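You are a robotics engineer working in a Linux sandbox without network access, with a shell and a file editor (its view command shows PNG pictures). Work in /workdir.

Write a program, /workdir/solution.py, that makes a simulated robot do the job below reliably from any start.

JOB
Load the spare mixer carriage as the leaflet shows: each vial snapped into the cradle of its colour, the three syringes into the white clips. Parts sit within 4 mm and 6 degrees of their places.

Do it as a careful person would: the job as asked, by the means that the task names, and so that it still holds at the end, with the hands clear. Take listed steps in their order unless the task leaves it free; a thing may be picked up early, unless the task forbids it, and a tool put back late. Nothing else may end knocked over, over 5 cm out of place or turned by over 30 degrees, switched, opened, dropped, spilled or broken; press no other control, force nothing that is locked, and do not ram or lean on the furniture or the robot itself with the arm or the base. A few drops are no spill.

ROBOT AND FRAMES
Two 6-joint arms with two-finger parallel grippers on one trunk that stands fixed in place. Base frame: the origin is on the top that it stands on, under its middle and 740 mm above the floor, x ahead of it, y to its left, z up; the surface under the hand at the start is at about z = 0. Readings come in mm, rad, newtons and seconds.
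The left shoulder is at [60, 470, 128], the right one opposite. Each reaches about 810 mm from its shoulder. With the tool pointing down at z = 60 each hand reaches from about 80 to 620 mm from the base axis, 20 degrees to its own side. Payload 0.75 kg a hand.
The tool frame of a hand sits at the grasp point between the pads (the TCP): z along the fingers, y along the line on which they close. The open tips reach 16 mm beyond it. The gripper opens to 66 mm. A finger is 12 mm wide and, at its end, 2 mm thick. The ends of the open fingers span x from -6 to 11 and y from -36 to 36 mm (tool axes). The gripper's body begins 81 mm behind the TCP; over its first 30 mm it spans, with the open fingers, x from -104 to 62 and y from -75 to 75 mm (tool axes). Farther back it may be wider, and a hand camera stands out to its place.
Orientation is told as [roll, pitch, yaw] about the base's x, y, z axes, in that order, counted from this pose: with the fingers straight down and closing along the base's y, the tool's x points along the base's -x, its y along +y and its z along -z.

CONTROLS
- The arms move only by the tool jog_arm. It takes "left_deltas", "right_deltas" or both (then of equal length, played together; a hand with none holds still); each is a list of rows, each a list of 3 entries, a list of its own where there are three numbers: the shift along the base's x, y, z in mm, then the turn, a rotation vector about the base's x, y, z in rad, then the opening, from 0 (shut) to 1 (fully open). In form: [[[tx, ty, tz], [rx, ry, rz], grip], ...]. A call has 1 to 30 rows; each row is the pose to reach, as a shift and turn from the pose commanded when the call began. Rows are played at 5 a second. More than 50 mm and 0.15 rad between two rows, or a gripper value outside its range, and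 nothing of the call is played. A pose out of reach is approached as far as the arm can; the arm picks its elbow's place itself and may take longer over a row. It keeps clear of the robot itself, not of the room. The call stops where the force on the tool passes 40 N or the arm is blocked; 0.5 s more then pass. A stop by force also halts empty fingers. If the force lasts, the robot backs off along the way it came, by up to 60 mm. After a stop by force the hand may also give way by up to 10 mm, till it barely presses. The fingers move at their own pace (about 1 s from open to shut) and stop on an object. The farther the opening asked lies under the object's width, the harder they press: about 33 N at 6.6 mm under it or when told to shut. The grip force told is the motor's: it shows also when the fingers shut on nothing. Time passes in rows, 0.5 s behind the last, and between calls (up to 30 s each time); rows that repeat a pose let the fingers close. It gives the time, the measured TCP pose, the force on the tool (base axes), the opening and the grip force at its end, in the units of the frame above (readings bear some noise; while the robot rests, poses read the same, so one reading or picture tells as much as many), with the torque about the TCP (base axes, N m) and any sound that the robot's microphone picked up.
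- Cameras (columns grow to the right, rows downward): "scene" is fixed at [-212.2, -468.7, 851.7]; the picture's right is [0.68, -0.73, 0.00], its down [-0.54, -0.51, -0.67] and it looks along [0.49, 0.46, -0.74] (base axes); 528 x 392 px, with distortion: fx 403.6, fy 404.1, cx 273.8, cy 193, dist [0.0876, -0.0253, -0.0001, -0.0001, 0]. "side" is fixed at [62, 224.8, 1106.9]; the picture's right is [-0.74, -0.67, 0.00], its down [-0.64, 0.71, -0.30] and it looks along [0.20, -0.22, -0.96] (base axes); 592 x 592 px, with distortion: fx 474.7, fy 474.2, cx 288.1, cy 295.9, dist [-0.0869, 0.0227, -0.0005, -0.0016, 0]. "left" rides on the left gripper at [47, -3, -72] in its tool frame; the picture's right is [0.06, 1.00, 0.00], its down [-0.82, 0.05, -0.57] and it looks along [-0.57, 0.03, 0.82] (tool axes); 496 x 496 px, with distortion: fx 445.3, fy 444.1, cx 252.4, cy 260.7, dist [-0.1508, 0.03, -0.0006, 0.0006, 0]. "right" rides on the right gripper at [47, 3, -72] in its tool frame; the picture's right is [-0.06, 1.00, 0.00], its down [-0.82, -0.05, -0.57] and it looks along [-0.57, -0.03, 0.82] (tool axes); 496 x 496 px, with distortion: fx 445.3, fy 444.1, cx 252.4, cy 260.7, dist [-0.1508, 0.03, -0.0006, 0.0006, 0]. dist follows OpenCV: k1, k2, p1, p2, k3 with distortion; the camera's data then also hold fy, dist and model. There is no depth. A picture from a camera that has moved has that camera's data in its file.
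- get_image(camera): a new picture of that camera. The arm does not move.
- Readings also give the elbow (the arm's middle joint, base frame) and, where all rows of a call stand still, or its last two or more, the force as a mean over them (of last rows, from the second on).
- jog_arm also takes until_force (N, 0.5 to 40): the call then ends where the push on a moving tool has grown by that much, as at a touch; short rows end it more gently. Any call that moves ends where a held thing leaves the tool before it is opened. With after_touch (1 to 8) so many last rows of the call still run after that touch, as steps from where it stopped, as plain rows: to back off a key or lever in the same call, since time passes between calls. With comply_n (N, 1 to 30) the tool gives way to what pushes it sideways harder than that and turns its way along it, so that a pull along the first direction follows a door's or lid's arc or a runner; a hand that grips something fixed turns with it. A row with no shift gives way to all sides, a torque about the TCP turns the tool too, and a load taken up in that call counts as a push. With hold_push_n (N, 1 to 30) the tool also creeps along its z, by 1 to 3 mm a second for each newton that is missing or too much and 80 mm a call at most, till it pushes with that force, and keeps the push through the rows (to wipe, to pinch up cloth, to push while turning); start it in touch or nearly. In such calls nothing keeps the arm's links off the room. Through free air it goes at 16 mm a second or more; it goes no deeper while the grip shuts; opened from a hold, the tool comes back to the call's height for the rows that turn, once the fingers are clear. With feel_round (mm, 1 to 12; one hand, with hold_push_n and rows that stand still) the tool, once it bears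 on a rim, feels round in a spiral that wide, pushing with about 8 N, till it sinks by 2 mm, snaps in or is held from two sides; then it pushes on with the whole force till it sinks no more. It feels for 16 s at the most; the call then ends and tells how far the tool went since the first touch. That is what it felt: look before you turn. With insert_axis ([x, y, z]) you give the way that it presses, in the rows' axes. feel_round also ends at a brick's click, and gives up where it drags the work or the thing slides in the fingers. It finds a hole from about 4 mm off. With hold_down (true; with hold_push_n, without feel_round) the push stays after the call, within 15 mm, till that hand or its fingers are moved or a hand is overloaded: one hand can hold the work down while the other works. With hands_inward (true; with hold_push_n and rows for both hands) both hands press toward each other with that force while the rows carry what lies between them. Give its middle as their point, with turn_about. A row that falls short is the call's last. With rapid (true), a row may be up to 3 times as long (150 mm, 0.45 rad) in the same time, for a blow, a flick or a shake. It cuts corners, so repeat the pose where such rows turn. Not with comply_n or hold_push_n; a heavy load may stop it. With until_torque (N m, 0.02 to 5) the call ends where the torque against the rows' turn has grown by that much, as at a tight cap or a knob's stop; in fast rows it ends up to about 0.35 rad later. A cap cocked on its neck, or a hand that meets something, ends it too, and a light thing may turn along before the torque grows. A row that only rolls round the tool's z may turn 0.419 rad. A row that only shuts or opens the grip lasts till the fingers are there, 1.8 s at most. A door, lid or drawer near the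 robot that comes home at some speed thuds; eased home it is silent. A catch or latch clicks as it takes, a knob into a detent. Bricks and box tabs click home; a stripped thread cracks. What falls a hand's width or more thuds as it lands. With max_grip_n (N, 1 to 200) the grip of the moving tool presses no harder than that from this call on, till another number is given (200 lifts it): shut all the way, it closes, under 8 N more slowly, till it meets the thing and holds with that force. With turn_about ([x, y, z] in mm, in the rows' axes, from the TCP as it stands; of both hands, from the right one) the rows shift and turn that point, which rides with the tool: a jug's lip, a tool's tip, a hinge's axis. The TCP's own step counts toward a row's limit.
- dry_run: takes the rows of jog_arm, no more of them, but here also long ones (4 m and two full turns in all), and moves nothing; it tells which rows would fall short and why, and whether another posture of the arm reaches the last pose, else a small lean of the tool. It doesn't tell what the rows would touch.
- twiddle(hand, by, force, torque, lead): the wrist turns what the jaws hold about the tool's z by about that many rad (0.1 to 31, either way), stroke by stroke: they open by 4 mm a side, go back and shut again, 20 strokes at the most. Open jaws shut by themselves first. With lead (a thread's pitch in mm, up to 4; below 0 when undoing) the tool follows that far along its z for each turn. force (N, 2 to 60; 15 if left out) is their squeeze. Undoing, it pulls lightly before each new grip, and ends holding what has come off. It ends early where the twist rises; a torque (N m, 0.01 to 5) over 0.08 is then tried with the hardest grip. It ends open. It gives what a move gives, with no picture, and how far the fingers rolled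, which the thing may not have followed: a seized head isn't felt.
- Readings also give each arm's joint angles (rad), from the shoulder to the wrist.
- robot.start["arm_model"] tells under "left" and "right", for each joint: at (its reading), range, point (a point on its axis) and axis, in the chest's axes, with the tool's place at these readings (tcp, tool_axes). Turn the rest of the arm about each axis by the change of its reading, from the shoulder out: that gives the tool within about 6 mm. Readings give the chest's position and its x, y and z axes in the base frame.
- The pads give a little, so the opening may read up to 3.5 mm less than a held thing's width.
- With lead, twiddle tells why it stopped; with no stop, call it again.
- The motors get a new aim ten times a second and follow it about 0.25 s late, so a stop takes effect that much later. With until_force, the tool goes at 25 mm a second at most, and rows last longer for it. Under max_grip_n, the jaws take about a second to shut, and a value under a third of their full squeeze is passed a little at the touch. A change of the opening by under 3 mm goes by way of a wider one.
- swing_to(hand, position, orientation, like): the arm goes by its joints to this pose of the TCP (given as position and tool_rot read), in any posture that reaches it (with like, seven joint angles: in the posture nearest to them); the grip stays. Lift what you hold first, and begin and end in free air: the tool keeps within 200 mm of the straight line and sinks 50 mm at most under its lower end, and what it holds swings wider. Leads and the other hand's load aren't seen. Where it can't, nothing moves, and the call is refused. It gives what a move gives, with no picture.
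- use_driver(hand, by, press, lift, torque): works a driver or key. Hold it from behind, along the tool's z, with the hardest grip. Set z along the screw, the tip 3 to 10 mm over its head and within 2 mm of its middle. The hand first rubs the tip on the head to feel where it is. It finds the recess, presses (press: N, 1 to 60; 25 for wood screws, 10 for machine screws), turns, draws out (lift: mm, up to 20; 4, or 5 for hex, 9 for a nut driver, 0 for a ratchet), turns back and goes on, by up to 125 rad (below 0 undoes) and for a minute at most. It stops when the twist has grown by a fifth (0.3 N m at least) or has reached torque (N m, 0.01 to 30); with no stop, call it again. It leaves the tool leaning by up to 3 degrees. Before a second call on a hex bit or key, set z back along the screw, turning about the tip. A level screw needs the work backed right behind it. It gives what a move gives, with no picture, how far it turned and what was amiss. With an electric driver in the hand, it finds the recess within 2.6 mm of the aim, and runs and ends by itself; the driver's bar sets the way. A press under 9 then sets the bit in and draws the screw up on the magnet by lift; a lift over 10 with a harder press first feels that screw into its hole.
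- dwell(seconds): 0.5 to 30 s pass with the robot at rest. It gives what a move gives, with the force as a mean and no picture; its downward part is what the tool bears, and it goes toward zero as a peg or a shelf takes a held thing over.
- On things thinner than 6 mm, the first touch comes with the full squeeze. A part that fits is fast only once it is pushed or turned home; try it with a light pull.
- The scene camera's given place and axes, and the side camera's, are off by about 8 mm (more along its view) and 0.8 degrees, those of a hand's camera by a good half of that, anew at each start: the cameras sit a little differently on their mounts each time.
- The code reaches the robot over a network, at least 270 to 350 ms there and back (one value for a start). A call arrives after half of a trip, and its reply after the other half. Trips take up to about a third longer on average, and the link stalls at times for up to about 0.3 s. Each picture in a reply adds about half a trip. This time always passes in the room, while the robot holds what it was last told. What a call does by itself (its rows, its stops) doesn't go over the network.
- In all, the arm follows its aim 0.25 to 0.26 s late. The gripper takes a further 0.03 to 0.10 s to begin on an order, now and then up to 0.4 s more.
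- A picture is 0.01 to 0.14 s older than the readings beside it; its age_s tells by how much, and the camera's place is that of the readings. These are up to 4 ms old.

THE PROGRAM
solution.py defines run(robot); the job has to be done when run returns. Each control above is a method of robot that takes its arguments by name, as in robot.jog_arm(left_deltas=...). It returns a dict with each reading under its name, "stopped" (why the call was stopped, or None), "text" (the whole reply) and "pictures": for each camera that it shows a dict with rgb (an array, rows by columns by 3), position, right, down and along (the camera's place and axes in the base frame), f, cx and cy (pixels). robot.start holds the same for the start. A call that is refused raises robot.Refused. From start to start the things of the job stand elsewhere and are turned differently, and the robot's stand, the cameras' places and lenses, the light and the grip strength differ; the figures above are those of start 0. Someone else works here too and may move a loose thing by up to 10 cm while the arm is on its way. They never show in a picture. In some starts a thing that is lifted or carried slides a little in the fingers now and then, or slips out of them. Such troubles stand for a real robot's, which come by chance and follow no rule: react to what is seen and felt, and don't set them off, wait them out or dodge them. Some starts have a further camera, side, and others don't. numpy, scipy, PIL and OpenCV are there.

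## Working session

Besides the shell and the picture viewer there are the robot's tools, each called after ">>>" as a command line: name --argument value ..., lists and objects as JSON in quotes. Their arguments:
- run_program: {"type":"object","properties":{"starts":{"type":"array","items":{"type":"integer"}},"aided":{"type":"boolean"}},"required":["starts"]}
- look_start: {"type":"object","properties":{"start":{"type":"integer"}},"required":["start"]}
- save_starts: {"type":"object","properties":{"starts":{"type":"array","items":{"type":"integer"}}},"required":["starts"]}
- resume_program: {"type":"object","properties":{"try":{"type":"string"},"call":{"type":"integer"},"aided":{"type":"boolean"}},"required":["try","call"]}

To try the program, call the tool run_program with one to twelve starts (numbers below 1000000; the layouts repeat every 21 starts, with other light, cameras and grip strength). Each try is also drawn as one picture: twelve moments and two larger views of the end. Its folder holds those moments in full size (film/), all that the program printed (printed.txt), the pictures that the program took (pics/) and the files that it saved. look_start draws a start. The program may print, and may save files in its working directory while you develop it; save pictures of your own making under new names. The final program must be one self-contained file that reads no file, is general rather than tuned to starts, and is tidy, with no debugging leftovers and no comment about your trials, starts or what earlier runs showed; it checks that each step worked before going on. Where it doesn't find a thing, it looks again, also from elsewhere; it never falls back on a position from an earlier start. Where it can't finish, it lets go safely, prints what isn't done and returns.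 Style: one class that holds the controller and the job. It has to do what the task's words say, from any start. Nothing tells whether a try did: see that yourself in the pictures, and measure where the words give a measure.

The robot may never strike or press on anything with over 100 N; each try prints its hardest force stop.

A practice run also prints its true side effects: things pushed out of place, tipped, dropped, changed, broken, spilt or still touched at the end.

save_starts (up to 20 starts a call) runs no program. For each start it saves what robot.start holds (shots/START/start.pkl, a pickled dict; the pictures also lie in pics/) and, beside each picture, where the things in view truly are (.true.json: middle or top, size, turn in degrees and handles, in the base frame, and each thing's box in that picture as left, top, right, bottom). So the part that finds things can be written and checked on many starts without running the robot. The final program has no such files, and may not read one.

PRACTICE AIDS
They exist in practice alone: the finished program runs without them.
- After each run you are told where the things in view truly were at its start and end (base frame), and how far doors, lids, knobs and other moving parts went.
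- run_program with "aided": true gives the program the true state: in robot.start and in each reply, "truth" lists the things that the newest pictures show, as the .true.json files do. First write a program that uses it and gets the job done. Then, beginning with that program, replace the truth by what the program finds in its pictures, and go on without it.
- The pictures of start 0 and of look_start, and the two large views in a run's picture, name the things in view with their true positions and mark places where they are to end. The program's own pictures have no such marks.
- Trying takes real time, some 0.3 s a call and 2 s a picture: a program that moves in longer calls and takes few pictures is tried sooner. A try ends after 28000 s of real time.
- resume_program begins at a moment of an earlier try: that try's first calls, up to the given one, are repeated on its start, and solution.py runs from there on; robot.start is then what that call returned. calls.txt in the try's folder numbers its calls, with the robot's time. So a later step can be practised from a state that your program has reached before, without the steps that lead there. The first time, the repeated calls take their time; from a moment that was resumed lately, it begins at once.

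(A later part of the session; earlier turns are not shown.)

```bash
cd /workdir; cat > tr.py <<'E'
import json,glob,pickle
for s in range(21):
    try: st=pickle.load(open(f'shots/{s}/start.pkl','rb'))
    except Exception: continue
    d={}
    for f in glob.glob(f'shots/{s}/pics/*.true.json'):
        for t in json.load(open(f))['things']:
            d[(t['name'],tuple(t.get('centre',[]) ))]=t
    print('==',s,list(st['pictures']),st['left_position'],st['right_position'],st['chest position'], [ (p['position'].tolist(),p['rgb'].shape[:2],p['f']) for c,p in st['pictures'].items()], st['arm_model']['left']['point'][0])
    for k,t in sorted(d.items()):
        if 'moves' in t:
            continue
        print('  ',k,t.get('size'),t.get('yaw'),t.get('tilt'))
    print('   ',[(k[0].replace('cradle ','').replace('carriage ','').replace(' clip',''),k[1]) for k,t in sorted(d.items()) if 'moves' in t])
E
python3 tr.py; python3 -c "import cv2,scipy,numpy;print(cv2.__version__,scipy.__version__,numpy.__version__)"; python3 -c "import matplotlib"; python3 -c "import torch"; which gcc g++ cc; ls /usr/local/lib/python3.13/site-packages
```

```text
== 0 ['scene', 'right', 'left', 'side'] [297.1, 192.6, 305.8] [340.3, -89.4, 243.5] [0.1, 0.2, 128.0] [([-212.2, -468.7, 851.7], (392, 528), 403.6), ([295.4, -84.2, 315.8], (496, 496), 445.3), ([251.1, 189.7, 378.4], (496, 496), 445.3), ([62.0, 224.8, 1106.9], (592, 592), 474.7)] [60.0, 470.0, -48.0]
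   ('blue-capped vial', (419.0, 227.0, 55.0)) [49.0, 49.0, 111.0] -56.0 0
   ('diluent syringe', (263.0, -334.0, 9.0)) [31.0, 17.0, 144.0] -90.0 90
   ('diluent syringe', (272.0, -406.0, 9.0)) [31.0, 17.0, 144.0] -80.0 90
   ('diluent syringe', (274.0, -279.0, 9.0)) [31.0, 17.0, 144.0] -88.0 90
   ('green-capped vial', (318.0, 468.0, 55.0)) [49.0, 49.0, 111.0] 74.0 0
   ('red-capped vial', (346.0, 373.0, 55.0)) [49.0, 49.0, 111.0] 31.0 0
   ('yellow-capped vial', (371.0, 70.0, 55.0)) [49.0, 49.0, 111.0] -135.0 0
    [('blue left', (316.0, -21.0, 82.0)), ('blue right', (316.0, -75.0, 82.0)), ('first left jaw', (253.0, -104.0, 68.0)), ('first right jaw', (253.0, -124.0, 68.0)), ('second left jaw', (253.0, -154.0, 68.0)), ('second right jaw', (253.0, -174.0, 68.0)), ('green left', (316.0, 210.0, 82.0)), ('red left', (316.0, 56.0, 82.0)), ('red right', (316.0, 2.0, 82.0))]
== 1 ['scene', 'right', 'left', 'side'] [287.9, 15.6, 243.0] [286.6, -305.2, 325.4] [0.1, 0.0, 128.0] [([-178.0, -798.5, 1218.9], (392, 528), 478.2), ([240.6, -300.0, 397.9], (496, 496), 445.3), ([241.2, 12.8, 315.8], (496, 496), 445.3), ([48.6, -56.1, 1090.6], (592, 592), 409.1)] [60.0, 470.0, -48.0]
   ('blue-capped vial', (435.0, -34.0, 55.0)) [49.0, 49.0, 111.0] 37.0 0
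   ('diluent syringe', (245.0, -560.0, 9.0)) [31.0, 17.0, 144.0] -83.0 90
   ('diluent syringe', (266.0, -365.0, 9.0)) [31.0, 17.0, 144.0] -89.0 90
   ('diluent syringe', (292.0, -467.0, 9.0)) [31.0, 17.0, 144.0] -84.0 90
   ('green-capped vial', (219.0, 178.0, 55.0)) [49.0, 49.0, 111.0] -176.0 0
   ('red-capped vial', (378.0, 211.0, 55.0)) [49.0, 49.0, 111.0] -95.0 0
   ('yellow-capped vial', (244.0, -58.0, 55.0)) [49.0, 49.0, 111.0] 8.0 0
    [('blue left', (366.0, -121.0, 82.0)), ('second right jaw', (303.0, -274.0, 68.0)), ('third left jaw', (303.0, -304.0, 68.0)), ('third right jaw', (303.0, -324.0, 68.0)), ('green right', (366.0, 56.0, 82.0)), ('red left', (366.0, -44.0, 82.0)), ('red right', (366.0, -98.0, 82.0)), ('yellow left', (366.0, 33.0, 82.0)), ('yellow right', (366.0, -21.0, 82.0))]
== 2 ['scene', 'right', 'left', 'side'] [327.8, 133.6, 273.0] [395.9, -468.8, 267.9] [-0.1, -0.0, 128.0] [([-373.2, -1226.2, 1230.2], (392, 528), 530.1), ([350.4, -463.6, 340.6], (496, 496), 445.3), ([281.3, 131.0, 346.1], (496, 496), 445.3), ([-64.3, -122.7, 1100.8], (592, 592), 413.1)] [60.0, 470.0, -48.0]
   ('blue-capped vial', (415.0, 300.0, 55.0)) [49.0, 49.0, 111.0] 85.0 0
   ('diluent syringe', (258.0, -420.0, 9.0)) [31.0, 17.0, 144.0] -103.0 90
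   ('diluent syringe', (307.0, -269.0, 9.0)) [31.0, 17.0, 144.0] -93.0 90
   ('diluent syringe', (432.0, -360.0, 9.0)) [31.0, 17.0, 144.0] -93.0 90
   ('green-capped vial', (190.0, 421.0, 55.0)) [49.0, 49.0, 111.0] 8.0 0
   ('red-capped vial', (381.0, 385.0, 55.0)) [49.0, 49.0, 111.0] 43.0 0
   ('yellow-capped vial', (210.0, 123.0, 55.0)) [49.0, 49.0, 111.0] -179.0 0
    [('blue left', (366.0, -21.0, 82.0)), ('blue right', (366.0, -75.0, 82.0)), ('third right jaw', (303.0, -224.0, 68.0)), ('green left', (366.0, 210.0, 82.0)), ('green right', (366.0, 156.0, 82.0)), ('red left', (366.0, 56.0, 82.0)), ('red right', (366.0, 2.0, 82.0)), ('yellow left', (366.0, 133.0, 82.0)), ('yellow right', (366.0, 79.0, 82.0))]
== 3 ['scene', 'right', 'left', 'side'] [341.5, 87.9, 242.8] [323.6, -265.6, 292.8] [0.1, 0.2, 127.9] [([-76.8, -12.5, 656.7], (392, 528), 209.3), ([279.3, -262.6, 365.2], (496, 496), 445.3), ([296.1, 83.6, 315.9], (496, 496), 445.3), ([435.5, -145.8, 1184.5], (592, 592), 416.1)] [60.0, 470.0, -48.0]
   ('blue-capped vial', (335.0, 365.0, 55.0)) [49.0, 49.0, 111.0] 108.0 0
   ('diluent syringe', (397.0, -439.0, 9.0)) [31.0, 17.0, 144.0] -99.0 90
   ('diluent syringe', (418.0, -566.0, 9.0)) [31.0, 17.0, 144.0] -113.0 90
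   ('diluent syringe', (500.0, -369.0, 9.0)) [31.0, 17.0, 144.0] -95.0 90
   ('green-capped vial', (430.0, 258.0, 55.0)) [49.0, 49.0, 111.0] 92.0 0
   ('red-capped vial', (582.0, 339.0, 55.0)) [49.0, 49.0, 111.0] -37.0 0
   ('yellow-capped vial', (266.0, 116.0, 55.0)) [49.0, 49.0, 111.0] 46.0 0
    [('first left jaw', (353.0, -204.0, 68.0)), ('first right jaw', (353.0, -224.0, 68.0)), ('second left jaw', (353.0, -254.0, 68.0)), ('second right jaw', (353.0, -274.0, 68.0)), ('third left jaw', (353.0, -304.0, 68.0)), ('third right jaw', (353.0, -324.0, 68.0)), ('green left', (416.0, 110.0, 82.0)), ('green right', (416.0, 56.0, 82.0)), ('yellow left', (416.0, 33.0, 82.0))]
== 4 ['scene', 'right', 'left', 'side'] [278.5, 76.4, 269.3] [352.1, -224.2, 244.9] [-0.1, -0.0, 128.0] [([-748.5, 966.5, 1114.0], (392, 528), 530.1), ([304.0, -220.9, 317.7], (496, 496), 445.3), ([231.2, 71.9, 342.2], (496, 496), 445.3), ([-48.1, 97.5, 1088.1], (592, 592), 497.6)] [60.0, 470.0, -48.0]
   ('blue-capped vial', (387.0, 397.0, 55.0)) [49.0, 49.0, 111.0] -105.0 0
   ('diluent syringe', (273.0, -268.0, 9.0)) [31.0, 17.0, 144.0] -92.0 90
   ('diluent syringe', (357.0, -381.0, 9.0)) [31.0, 17.0, 144.0] -94.0 90
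   ('diluent syringe', (371.0, -484.0, 9.0)) [31.0, 17.0, 144.0] -91.0 90
   ('green-capped vial', (509.0, 300.0, 55.0)) [49.0, 49.0, 111.0] 53.0 0
   ('red-capped vial', (258.0, 251.0, 55.0)) [49.0, 49.0, 111.0] 160.0 0
   ('yellow-capped vial', (489.0, -117.0, 55.0)) [49.0, 49.0, 111.0] -96.0 0
    [('blue left', (416.0, -71.0, 82.0)), ('blue right', (416.0, -125.0, 82.0)), ('first left jaw', (353.0, -154.0, 68.0)), ('first right jaw', (353.0, -174.0, 68.0)), ('second left jaw', (353.0, -204.0, 68.0)), ('second right jaw', (353.0, -224.0, 68.0)), ('third left jaw', (353.0, -254.0, 68.0)), ('third right jaw', (353.0, -274.0, 68.0)), ('yellow left', (416.0, 83.0, 82.0))]
== 5 ['scene', 'right', 'left', 'side'] [346.0, 70.3, 243.4] [292.0, -201.0, 290.8] [0.1, 0.1, 128.0] [([-567.4, 966.0, 1304.3], (392, 528), 530.1), ([244.2, -199.2, 363.1], (496, 496), 445.3), ([299.0, 65.4, 316.2], (496, 496), 445.3), ([158.1, 74.3, 1161.2], (592, 592), 472.1)] [60.0, 470.0, -48.0]
   ('blue-capped vial', (410.0, 252.0, 55.0)) [49.0, 49.0, 111.0] -113.0 0
   ('diluent syringe', (242.0, -280.0, 9.0)) [31.0, 17.0, 144.0] -94.0 90
   ('diluent syringe', (454.0, -288.0, 9.0)) [31.0, 17.0, 144.0] -95.0 90
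   ('diluent syringe', (476.0, -444.0, 9.0)) [31.0, 17.0, 144.0] -112.0 90
   ('green-capped vial', (245.0, 122.0, 55.0)) [49.0, 49.0, 111.0] -140.0 0
   ('red-capped vial', (551.0, 349.0, 55.0)) [49.0, 49.0, 111.0] 156.0 0
   ('yellow-capped vial', (151.0, 170.0, 55.0)) [49.0, 49.0, 111.0] 140.0 0
    [('blue left', (366.0, -21.0, 82.0)), ('blue right', (366.0, -75.0, 82.0)), ('third left jaw', (303.0, -204.0, 68.0)), ('green left', (366.0, 210.0, 82.0)), ('green right', (366.0, 156.0, 82.0)), ('red left', (366.0, 56.0, 82.0)), ('red right', (366.0, 2.0, 82.0)), ('yellow left', (366.0, 133.0, 82.0)), ('yellow right', (366.0, 79.0, 82.0))]
== 6 ['scene', 'right', 'left', 'side'] [306.1, 177.3, 244.6] [395.0, -471.3, 236.8] [0.3, 0.1, 127.9] [([-540.1, 1059.4, 1301.6], (392, 528), 530.1), ([347.2, -469.9, 309.6], (496, 496), 445.3), ([258.8, 172.7, 317.3], (496, 496), 445.3), ([12.9, -20.3, 1141.5], (592, 592), 415.7)] [60.0, 470.0, -48.0]
   ('blue-capped vial', (252.0, 221.0, 55.0)) [49.0, 49.0, 111.0] -154.0 0
   ('diluent syringe', (271.0, -374.0, 9.0)) [31.0, 17.0, 144.0] -57.0 90
   ('diluent syringe', (315.0, -240.0, 9.0)) [31.0, 17.0, 144.0] -74.0 90
   ('diluent syringe', (504.0, -294.0, 9.0)) [31.0, 17.0, 144.0] -67.0 90
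   ('green-capped vial', (218.0, 425.0, 55.0)) [49.0, 49.0, 111.0] 81.0 0
   ('red-capped vial', (502.0, 459.0, 55.0)) [49.0, 49.0, 111.0] 172.0 0
   ('yellow-capped vial', (559.0, 328.0, 55.0)) [49.0, 49.0, 111.0] 94.0 0
    [('blue left', (416.0, 29.0, 82.0)), ('blue right', (416.0, -25.0, 82.0)), ('first right jaw', (353.0, -74.0, 68.0)), ('green left', (416.0, 260.0, 82.0)), ('green right', (416.0, 206.0, 82.0)), ('red left', (416.0, 106.0, 82.0)), ('red right', (416.0, 52.0, 82.0)), ('yellow left', (416.0, 183.0, 82.0)), ('yellow right', (416.0, 129.0, 82.0))]
== 7 ['scene', 'right', 'left', 'side'] [377.3, 647.4, 232.0] [339.8, -304.8, 246.2] [0.1, 0.0, 128.0] [([-759.8, -1440.0, 1547.3], (392, 528), 530.1), ([292.9, -303.2, 318.7], (496, 496), 445.3), ([331.2, 644.3, 305.3], (496, 496), 445.3), ([-38.4, 194.2, 1187.8], (592, 592), 553.3)] [60.0, 470.0, -48.0]
   ('blue-capped vial', (302.0, 442.0, 55.0)) [49.0, 49.0, 111.0] -108.0 0
   ('diluent syringe', (260.0, -278.0, 9.0)) [31.0, 17.0, 144.0] -75.0 90
   ('diluent syringe', (285.0, -410.0, 9.0)) [31.0, 17.0, 144.0] -77.0 90
   ('diluent syringe', (436.0, -313.0, 9.0)) [31.0, 17.0, 144.0] -112.0 90
   ('green-capped vial', (161.0, 176.0, 55.0)) [49.0, 49.0, 111.0] -44.0 0
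   ('red-capped vial', (476.0, 146.0, 55.0)) [49.0, 49.0, 111.0] 17.0 0
   ('yellow-capped vial', (336.0, 368.0, 55.0)) [49.0, 49.0, 111.0] -97.0 0
    [('blue left', (366.0, -21.0, 82.0)), ('blue right', (366.0, -75.0, 82.0)), ('first left jaw', (303.0, -104.0, 68.0)), ('first right jaw', (303.0, -124.0, 68.0)), ('second left jaw', (303.0, -154.0, 68.0)), ('second right jaw', (303.0, -174.0, 68.0)), ('third left jaw', (303.0, -204.0, 68.0)), ('third right jaw', (303.0, -224.0, 68.0)), ('red right', (366.0, 2.0, 82.0))]
== 8 ['scene', 'right', 'left', 'side'] [331.2, 122.5, 244.0] [340.1, -243.3, 245.7] [-0.2, 0.0, 127.9] [([-752.8, -961.7, 1330.3], (392, 528), 530.1), ([294.7, -241.0, 318.1], (496, 496), 445.3), ([285.2, 118.4, 316.9], (496, 496), 445.3), ([-66.8, 79.7, 1134.7], (592, 592), 430.9)] [60.0, 470.0, -48.0]
   ('blue-capped vial', (212.0, 391.0, 55.0)) [49.0, 49.0, 111.0] -154.0 0
   ('diluent syringe', (105.0, -210.0, 9.0)) [31.0, 17.0, 144.0] -59.0 90
   ('diluent syringe', (244.0, -460.0, 9.0)) [31.0, 17.0, 144.0] -81.0 90
   ('diluent syringe', (343.0, -341.0, 9.0)) [31.0, 17.0, 144.0] -74.0 90
   ('green-capped vial', (361.0, 386.0, 55.0)) [49.0, 49.0, 111.0] 121.0 0
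   ('red-capped vial', (120.0, 149.0, 55.0)) [49.0, 49.0, 111.0] 142.0 0
   ('yellow-capped vial', (101.0, 259.0, 55.0)) [49.0, 49.0, 111.0] -179.0 0
    [('blue left', (266.0, -21.0, 82.0)), ('third left jaw', (203.0, -204.0, 68.0)), ('third right jaw', (203.0, -224.0, 68.0)), ('green left', (266.0, 210.0, 82.0)), ('green right', (266.0, 156.0, 82.0)), ('red left', (266.0, 56.0, 82.0)), ('red right', (266.0, 2.0, 82.0)), ('yellow left', (266.0, 133.0, 82.0)), ('yellow right', (266.0, 79.0, 82.0))]
== 9 ['scene', 'right', 'left', 'side'] [321.8, 145.7, 244.8] [331.7, -116.8, 243.7] [0.2, 0.2, 128.0] [([-147.6, -625.1, 1231.1], (392, 528), 530.1), ([283.5, -114.2, 316.3], (496, 496), 445.3), ([274.6, 141.6, 317.8], (496, 496), 445.3), ([187.1, 60.3, 1529.8], (592, 592), 601.0)] [60.0, 470.0, -48.0]
   ('blue-capped vial', (429.0, 561.0, 55.0)) [49.0, 49.0, 111.0] 72.0 0
   ('diluent syringe', (292.0, -377.0, 9.0)) [31.0, 17.0, 144.0] -103.0 90
   ('diluent syringe', (505.0, -263.0, 9.0)) [31.0, 17.0, 144.0] -103.0 90
   ('diluent syringe', (524.0, -124.0, 9.0)) [31.0, 17.0, 144.0] -113.0 90
   ('green-capped vial', (270.0, 397.0, 55.0)) [49.0, 49.0, 111.0] -177.0 0
   ('red-capped vial', (481.0, 235.0, 55.0)) [49.0, 49.0, 111.0] -22.0 0
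   ('yellow-capped vial', (499.0, -12.0, 55.0)) [49.0, 49.0, 111.0] -154.0 0
    [('first left jaw', (353.0, -54.0, 68.0)), ('first right jaw', (353.0, -74.0, 68.0)), ('second left jaw', (353.0, -104.0, 68.0)), ('second right jaw', (353.0, -124.0, 68.0)), ('third left jaw', (353.0, -154.0, 68.0)), ('third right jaw', (353.0, -174.0, 68.0)), ('red left', (416.0, 106.0, 82.0)), ('yellow left', (416.0, 183.0, 82.0)), ('yellow right', (416.0, 129.0, 82.0))]
== 10 ['scene', 'right', 'left', 'side'] [346.8, 65.5, 243.1] [303.0, -181.5, 245.1] [-0.0, 0.2, 128.1] [([571.5, 542.0, 882.5], (392, 528), 335.6), ([255.4, -179.7, 317.6], (496, 496), 445.3), ([299.8, 60.9, 315.9], (496, 496), 445.3), ([23.3, -211.9, 1066.1], (592, 592), 426.3)] [60.0, 470.0, -48.0]
   ('blue-capped vial', (375.0, 221.0, 55.0)) [49.0, 49.0, 111.0] 29.0 0
   ('diluent syringe', (313.0, -337.0, 9.0)) [31.0, 17.0, 144.0] -101.0 90
   ('diluent syringe', (387.0, -503.0, 9.0)) [31.0, 17.0, 144.0] -92.0 90
   ('diluent syringe', (449.0, -407.0, 9.0)) [31.0, 17.0, 144.0] -82.0 90
   ('green-capped vial', (292.0, 203.0, 55.0)) [49.0, 49.0, 111.0] 154.0 0
   ('red-capped vial', (627.0, 311.0, 55.0)) [49.0, 49.0, 111.0] -136.0 0
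   ('yellow-capped vial', (281.0, 324.0, 55.0)) [49.0, 49.0, 111.0] -72.0 0
    [('first left jaw', (353.0, -154.0, 68.0)), ('first right jaw', (353.0, -174.0, 68.0)), ('second left jaw', (353.0, -204.0, 68.0)), ('second right jaw', (353.0, -224.0, 68.0)), ('third left jaw', (353.0, -254.0, 68.0)), ('green right', (416.0, 106.0, 82.0)), ('red left', (416.0, 6.0, 82.0)), ('yellow left', (416.0, 83.0, 82.0)), ('yellow right', (416.0, 29.0, 82.0))]
== 11 ['scene', 'right', 'left', 'side'] [341.6, 89.0, 243.2] [309.4, -169.4, 244.6] [0.1, 0.0, 128.0] [([-163.5, 910.4, 948.2], (392, 528), 530.1), ([264.7, -166.9, 317.3], (496, 496), 445.3), ([295.9, 84.8, 316.2], (496, 496), 445.3), ([428.1, -53.9, 1504.4], (592, 592), 636.6)] [60.0, 470.0, -48.0]
   ('blue-capped vial', (278.0, -44.0, 55.0)) [49.0, 49.0, 111.0] 129.0 0
   ('diluent syringe', (331.0, -348.0, 9.0)) [31.0, 17.0, 144.0] -104.0 90
   ('diluent syringe', (348.0, -263.0, 9.0)) [31.0, 17.0, 144.0] -79.0 90
   ('diluent syringe', (374.0, -464.0, 9.0)) [31.0, 17.0, 144.0] -83.0 90
   ('green-capped vial', (242.0, 335.0, 55.0)) [49.0, 49.0, 111.0] -110.0 0
   ('red-capped vial', (495.0, 75.0, 55.0)) [49.0, 49.0, 111.0] 23.0 0
   ('yellow-capped vial', (507.0, 197.0, 55.0)) [49.0, 49.0, 111.0] -96.0 0
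    [('first right jaw', (353.0, -124.0, 68.0)), ('second left jaw', (353.0, -154.0, 68.0)), ('second right jaw', (353.0, -174.0, 68.0)), ('third left jaw', (353.0, -204.0, 68.0)), ('third right jaw', (353.0, -224.0, 68.0)), ('green right', (416.0, 156.0, 82.0)), ('red left', (416.0, 56.0, 82.0)), ('yellow left', (416.0, 133.0, 82.0)), ('yellow right', (416.0, 79.0, 82.0))]
== 12 ['scene', 'right', 'left', 'side'] [338.7, 98.4, 242.7] [324.2, -263.8, 245.5] [0.1, 0.0, 127.9] [([-310.7, 989.9, 1411.3], (392, 528), 530.1), ([275.9, -258.7, 318.3], (496, 496), 445.3), ([291.2, 95.3, 316.0], (496, 496), 445.3), ([55.7, -235.4, 1108.1], (592, 592), 464.6)] [60.0, 470.0, -48.0]
   ('blue-capped vial', (467.0, 340.0, 55.0)) [49.0, 49.0, 111.0] -109.0 0
   ('diluent syringe', (257.0, -277.0, 9.0)) [31.0, 17.0, 144.0] -100.0 90
   ('diluent syringe', (365.0, -351.0, 9.0)) [31.0, 17.0, 144.0] -84.0 90
   ('diluent syringe', (414.0, -449.0, 9.0)) [31.0, 17.0, 144.0] -79.0 90
   ('green-capped vial', (261.0, 287.0, 55.0)) [49.0, 49.0, 111.0] -98.0 0
   ('red-capped vial', (436.0, 79.0, 55.0)) [49.0, 49.0, 111.0] -137.0 0
   ('yellow-capped vial', (245.0, 20.0, 55.0)) [49.0, 49.0, 111.0] 145.0 0
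    [('blue left', (366.0, -21.0, 82.0)), ('third left jaw', (303.0, -204.0, 68.0)), ('third right jaw', (303.0, -224.0, 68.0)), ('green left', (366.0, 210.0, 82.0)), ('green right', (366.0, 156.0, 82.0)), ('red left', (366.0, 56.0, 82.0)), ('red right', (366.0, 2.0, 82.0)), ('yellow left', (366.0, 133.0, 82.0)), ('yellow right', (366.0, 79.0, 82.0))]
== 13 ['scene', 'right', 'left', 'side'] [272.9, 96.1, 277.1] [302.4, -181.9, 245.3] [-0.1, -0.0, 127.9] [([-321.4, 569.7, 1215.2], (392, 528), 530.1), ([258.0, -177.9, 317.7], (496, 496), 445.3), ([227.5, 92.2, 349.9], (496, 496), 445.3), ([-116.3, -193.2, 1423.8], (592, 592), 688.9)] [60.0, 470.0, -48.0]
   ('blue-capped vial', (280.0, 358.0, 55.0)) [49.0, 49.0, 111.0] 86.0 0
   ('diluent syringe', (155.0, -353.0, 9.0)) [31.0, 17.0, 144.0] -98.0 90
   ('diluent syringe', (221.0, -222.0, 9.0)) [31.0, 17.0, 144.0] -80.0 90
   ('diluent syringe', (392.0, -295.0, 9.0)) [31.0, 17.0, 144.0] -107.0 90
   ('green-capped vial', (176.0, 328.0, 55.0)) [49.0, 49.0, 111.0] -61.0 0
   ('red-capped vial', (130.0, 87.0, 55.0)) [49.0, 49.0, 111.0] 39.0 0
   ('yellow-capped vial', (421.0, 356.0, 55.0)) [49.0, 49.0, 111.0] -92.0 0
    [('blue left', (316.0, 29.0, 82.0)), ('first right jaw', (253.0, -74.0, 68.0)), ('second left jaw', (253.0, -104.0, 68.0)), ('second right jaw', (253.0, -124.0, 68.0)), ('third left jaw', (253.0, -154.0, 68.0)), ('third right jaw', (253.0, -174.0, 68.0)), ('red left', (316.0, 106.0, 82.0)), ('red right', (316.0, 52.0, 82.0)), ('yellow right', (316.0, 129.0, 82.0))]
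== 14 ['scene', 'right', 'left', 'side'] [298.6, 189.6, 279.6] [281.0, -58.8, 264.4] [-0.1, -0.0, 128.1] [([720.8, -549.3, 845.2], (392, 528), 347.6), ([232.5, -55.6, 336.8], (496, 496), 445.3), ([251.3, 185.6, 352.6], (496, 496), 445.3), ([119.0, 183.6, 1127.5], (592, 592), 455.1)] [60.0, 470.0, -48.0]
   ('blue-capped vial', (526.0, 238.0, 55.0)) [49.0, 49.0, 111.0] 113.0 0
   ('diluent syringe', (315.0, -276.0, 9.0)) [31.0, 17.0, 144.0] -71.0 90
   ('diluent syringe', (480.0, -116.0, 9.0)) [31.0, 17.0, 144.0] -53.0 90
   ('diluent syringe', (487.0, -336.0, 9.0)) [31.0, 17.0, 144.0] -114.0 90
   ('green-capped vial', (465.0, 486.0, 55.0)) [49.0, 49.0, 111.0] 62.0 0
   ('red-capped vial', (358.0, 337.0, 55.0)) [49.0, 49.0, 111.0] 169.0 0
   ('yellow-capped vial', (465.0, 41.0, 55.0)) [49.0, 49.0, 111.0] -69.0 0
    [('blue right', (416.0, -25.0, 82.0)), ('first left jaw', (353.0, -54.0, 68.0)), ('first right jaw', (353.0, -74.0, 68.0)), ('second left jaw', (353.0, -104.0, 68.0)), ('second right jaw', (353.0, -124.0, 68.0)), ('third left jaw', (353.0, -154.0, 68.0)), ('third right jaw', (353.0, -174.0, 68.0)), ('green right', (416.0, 206.0, 82.0)), ('yellow left', (416.0, 183.0, 82.0))]
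== 15 ['scene', 'right', 'left', 'side'] [271.0, 633.7, 285.8] [352.1, -223.9, 245.1] [-0.1, 0.0, 128.0] [([-57.4, -669.4, 835.8], (392, 528), 423.8), ([307.6, -218.9, 317.7], (496, 496), 445.3), ([225.7, 632.2, 358.9], (496, 496), 445.3), ([24.8, -22.7, 1206.4], (592, 592), 515.8)] [60.0, 470.0, -48.0]
   ('blue-capped vial', (201.0, 260.0, 55.0)) [49.0, 49.0, 111.0] 75.0 0
   ('diluent syringe', (295.0, -335.0, 9.0)) [31.0, 17.0, 144.0] -67.0 90
   ('diluent syringe', (497.0, -297.0, 9.0)) [31.0, 17.0, 144.0] -81.0 90
   ('diluent syringe', (516.0, -426.0, 9.0)) [31.0, 17.0, 144.0] -54.0 90
   ('green-capped vial', (566.0, 407.0, 55.0)) [49.0, 49.0, 111.0] -67.0 0
   ('red-capped vial', (462.0, 156.0, 55.0)) [49.0, 49.0, 111.0] -7.0 0
   ('yellow-capped vial', (459.0, 245.0, 55.0)) [49.0, 49.0, 111.0] 61.0 0
    [('blue left', (416.0, -71.0, 82.0)), ('blue right', (416.0, -125.0, 82.0)), ('first left jaw', (353.0, -154.0, 68.0)), ('first right jaw', (353.0, -174.0, 68.0)), ('second left jaw', (353.0, -204.0, 68.0)), ('second right jaw', (353.0, -224.0, 68.0)), ('third left jaw', (353.0, -254.0, 68.0)), ('third right jaw', (353.0, -274.0, 68.0)), ('red right', (416.0, -48.0, 82.0))]
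== 16 ['scene', 'right', 'left', 'side'] [287.6, 13.2, 243.3] [328.1, -259.0, 273.9] [-0.0, -0.1, 128.1] [([237.1, -1234.3, 821.2], (392, 528), 530.1), ([279.8, -254.5, 346.4], (496, 496), 445.3), ([239.6, 10.0, 315.9], (496, 496), 445.3), ([20.9, 8.2, 1095.1], (592, 592), 481.9)] [60.0, 470.0, -48.0]
   ('blue-capped vial', (212.0, 101.0, 55.0)) [49.0, 49.0, 111.0] 116.0 0
   ('diluent syringe', (209.0, -368.0, 9.0)) [31.0, 17.0, 144.0] -110.0 90
   ('diluent syringe', (254.0, -472.0, 9.0)) [31.0, 17.0, 144.0] -95.0 90
   ('diluent syringe', (433.0, -444.0, 9.0)) [31.0, 17.0, 144.0] -113.0 90
   ('green-capped vial', (494.0, 186.0, 55.0)) [49.0, 49.0, 111.0] -143.0 0
   ('red-capped vial', (292.0, 225.0, 55.0)) [49.0, 49.0, 111.0] -141.0 0
   ('yellow-capped vial', (205.0, -1.0, 55.0)) [49.0, 49.0, 111.0] -99.0 0
    [('first right jaw', (303.0, -224.0, 68.0)), ('second left jaw', (303.0, -254.0, 68.0)), ('second right jaw', (303.0, -274.0, 68.0)), ('third left jaw', (303.0, -304.0, 68.0)), ('green left', (366.0, 110.0, 82.0)), ('green right', (366.0, 56.0, 82.0)), ('red left', (366.0, -44.0, 82.0)), ('yellow left', (366.0, 33.0, 82.0)), ('yellow right', (366.0, -21.0, 82.0))]
== 17 ['scene', 'right', 'left', 'side'] [284.7, 211.3, 312.4] [276.3, -83.2, 284.8] [-0.2, -0.0, 128.0] [([-74.9, 996.3, 1000.6], (392, 528), 530.1), ([231.1, -79.3, 357.2], (496, 496), 445.3), ([239.0, 207.8, 385.0], (496, 496), 445.3), ([50.8, 85.6, 1139.6], (592, 592), 379.9)] [60.0, 470.0, -48.0]
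   ('blue-capped vial', (277.0, 128.0, 55.0)) [49.0, 49.0, 111.0] -140.0 0
   ('diluent syringe', (264.0, -151.0, 9.0)) [31.0, 17.0, 144.0] -117.0 90
   ('diluent syringe', (366.0, -416.0, 9.0)) [31.0, 17.0, 144.0] -102.0 90
   ('diluent syringe', (413.0, -295.0, 9.0)) [31.0, 17.0, 144.0] -102.0 90
   ('green-capped vial', (428.0, 431.0, 55.0)) [49.0, 49.0, 111.0] 11.0 0
   ('red-capped vial', (204.0, 422.0, 55.0)) [49.0, 49.0, 111.0] 87.0 0
   ('yellow-capped vial', (500.0, 347.0, 55.0)) [49.0, 49.0, 111.0] -144.0 0
    [('blue right', (416.0, -25.0, 82.0)), ('first left jaw', (353.0, -54.0, 68.0)), ('first right jaw', (353.0, -74.0, 68.0)), ('second left jaw', (353.0, -104.0, 68.0)), ('second right jaw', (353.0, -124.0, 68.0)), ('third left jaw', (353.0, -154.0, 68.0)), ('third right jaw', (353.0, -174.0, 68.0)), ('green right', (416.0, 206.0, 82.0)), ('yellow left', (416.0, 183.0, 82.0))]
== 18 ['scene', 'right', 'left', 'side'] [274.7, 90.1, 286.9] [307.1, -174.5, 245.1] [0.2, 0.1, 128.2] [([-354.6, -425.4, 848.7], (392, 528), 513.6), ([259.3, -172.4, 317.7], (496, 496), 445.3), ([227.3, 85.4, 359.6], (496, 496), 445.3), ([8.2, -32.8, 1121.7], (592, 592), 577.0)] [60.0, 470.0, -48.0]
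   ('blue-capped vial', (217.0, 374.0, 55.0)) [49.0, 49.0, 111.0] -127.0 0
   ('diluent syringe', (263.0, -196.0, 9.0)) [31.0, 17.0, 144.0] -83.0 90
   ('diluent syringe', (281.0, -257.0, 9.0)) [31.0, 17.0, 144.0] -91.0 90
   ('diluent syringe', (320.0, -333.0, 9.0)) [31.0, 17.0, 144.0] -102.0 90
   ('green-capped vial', (92.0, 167.0, 55.0)) [49.0, 49.0, 111.0] 172.0 0
   ('red-capped vial', (311.0, 216.0, 55.0)) [49.0, 49.0, 111.0] -94.0 0
   ('yellow-capped vial', (410.0, 322.0, 55.0)) [49.0, 49.0, 111.0] -149.0 0
    [('blue left', (266.0, 79.0, 82.0)), ('blue right', (266.0, 25.0, 82.0)), ('second left jaw', (203.0, -54.0, 68.0)), ('second right jaw', (203.0, -74.0, 68.0)), ('third left jaw', (203.0, -104.0, 68.0)), ('third right jaw', (203.0, -124.0, 68.0)), ('red left', (266.0, 156.0, 82.0)), ('red right', (266.0, 102.0, 82.0)), ('yellow right', (266.0, 179.0, 82.0))]
== 19 ['scene', 'right', 'left', 'side'] [281.8, 64.9, 271.2] [395.6, -471.5, 264.3] [0.0, 0.0, 128.1] [([-445.7, -836.7, 1579.2], (392, 528), 530.1), ([350.2, -466.4, 337.1], (496, 496), 445.3), ([235.0, 62.2, 343.8], (496, 496), 445.3), ([-272.4, 14.4, 1457.2], (592, 592), 564.1)] [60.0, 470.0, -48.0]
   ('blue-capped vial', (217.0, 489.0, 55.0)) [49.0, 49.0, 111.0] -142.0 0
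   ('diluent syringe', (215.0, -274.0, 9.0)) [31.0, 17.0, 144.0] -85.0 90
   ('diluent syringe', (256.0, -466.0, 9.0)) [31.0, 17.0, 144.0] -73.0 90
   ('diluent syringe', (383.0, -363.0, 9.0)) [31.0, 17.0, 144.0] -87.0 90
   ('green-capped vial', (175.0, 224.0, 55.0)) [49.0, 49.0, 111.0] 98.0 0
   ('leaflet', (581.0, -93.0, 133.0)) [420.0, 193.0, 265.0] -85.0 0
   ('red-capped vial', (371.0, 348.0, 55.0)) [49.0, 49.0, 111.0] -17.0 0
   ('yellow-capped vial', (106.0, 1.0, 55.0)) [49.0, 49.0, 111.0] 148.0 0
    [('blue left', (316.0, -21.0, 82.0)), ('blue right', (316.0, -75.0, 82.0)), ('green left', (316.0, 210.0, 82.0)), ('green right', (316.0, 156.0, 82.0)), ('red left', (316.0, 56.0, 82.0)), ('red right', (316.0, 2.0, 82.0)), ('yellow left', (316.0, 133.0, 82.0)), ('yellow right', (316.0, 79.0, 82.0))]
4.12.0 1.16.1 2.3.5Traceback (most recent call last):
  File "<string>", line 1, in <module>
    import matplotlib
ModuleNotFoundError: No module named 'matplotlib'
Traceback (most recent call last):
  File "<string>", line 1, in <module>
    import torch
ModuleNotFoundError: No module named 'torch'
which: no gcc in (/usr/local/sbin:/usr/local/bin:/usr/sbin:/usr/bin:/sbin:/bin)
which: no g++ in (/usr/local/sbin:/usr/local/bin:/usr/sbin:/usr/bin:/sbin:/bin)
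which: no cc in (/usr/local/sbin:/usr/local/bin:/usr/sbin:/usr/bin:/sbin:/bin)
```

```bash
cd /workdir; mkdir -p v; cat > mont.py <<'E'
import pickle,cv2,numpy as np,sys
cam=sys.argv[1]; ids=list(map(int,sys.argv[3:])); 
ims=[]
for s in ids:
    st=pickle.load(open(f'shots/{s}/start.pkl','rb'))
    im=st['pictures'][cam]['rgb'][:,:,::-1].copy()
    cv2.putText(im,str(s),(5,20),0,0.7,(0,0,255),2)
    ims.append(im)
n=3
while len(ims)%n: ims.append(ims[0]*0)
cv2.imwrite(sys.argv[2],np.vstack([np.hstack(ims[i:i+n]) for i in range(0,len(ims),n)]))
E
python3 mont.py scene v/m_scene.png 0 1 2 3 4 5 6 7 8 9 10 11; python3 mont.py side v/m_side.png 1 2 3 6 7 8; python3 mont.py left v/m_left.png 1 2 3 6 8 18;  python3 mont.py right v/m_right.png 1 4 9 14 8 18
```

```text
(no output)
```

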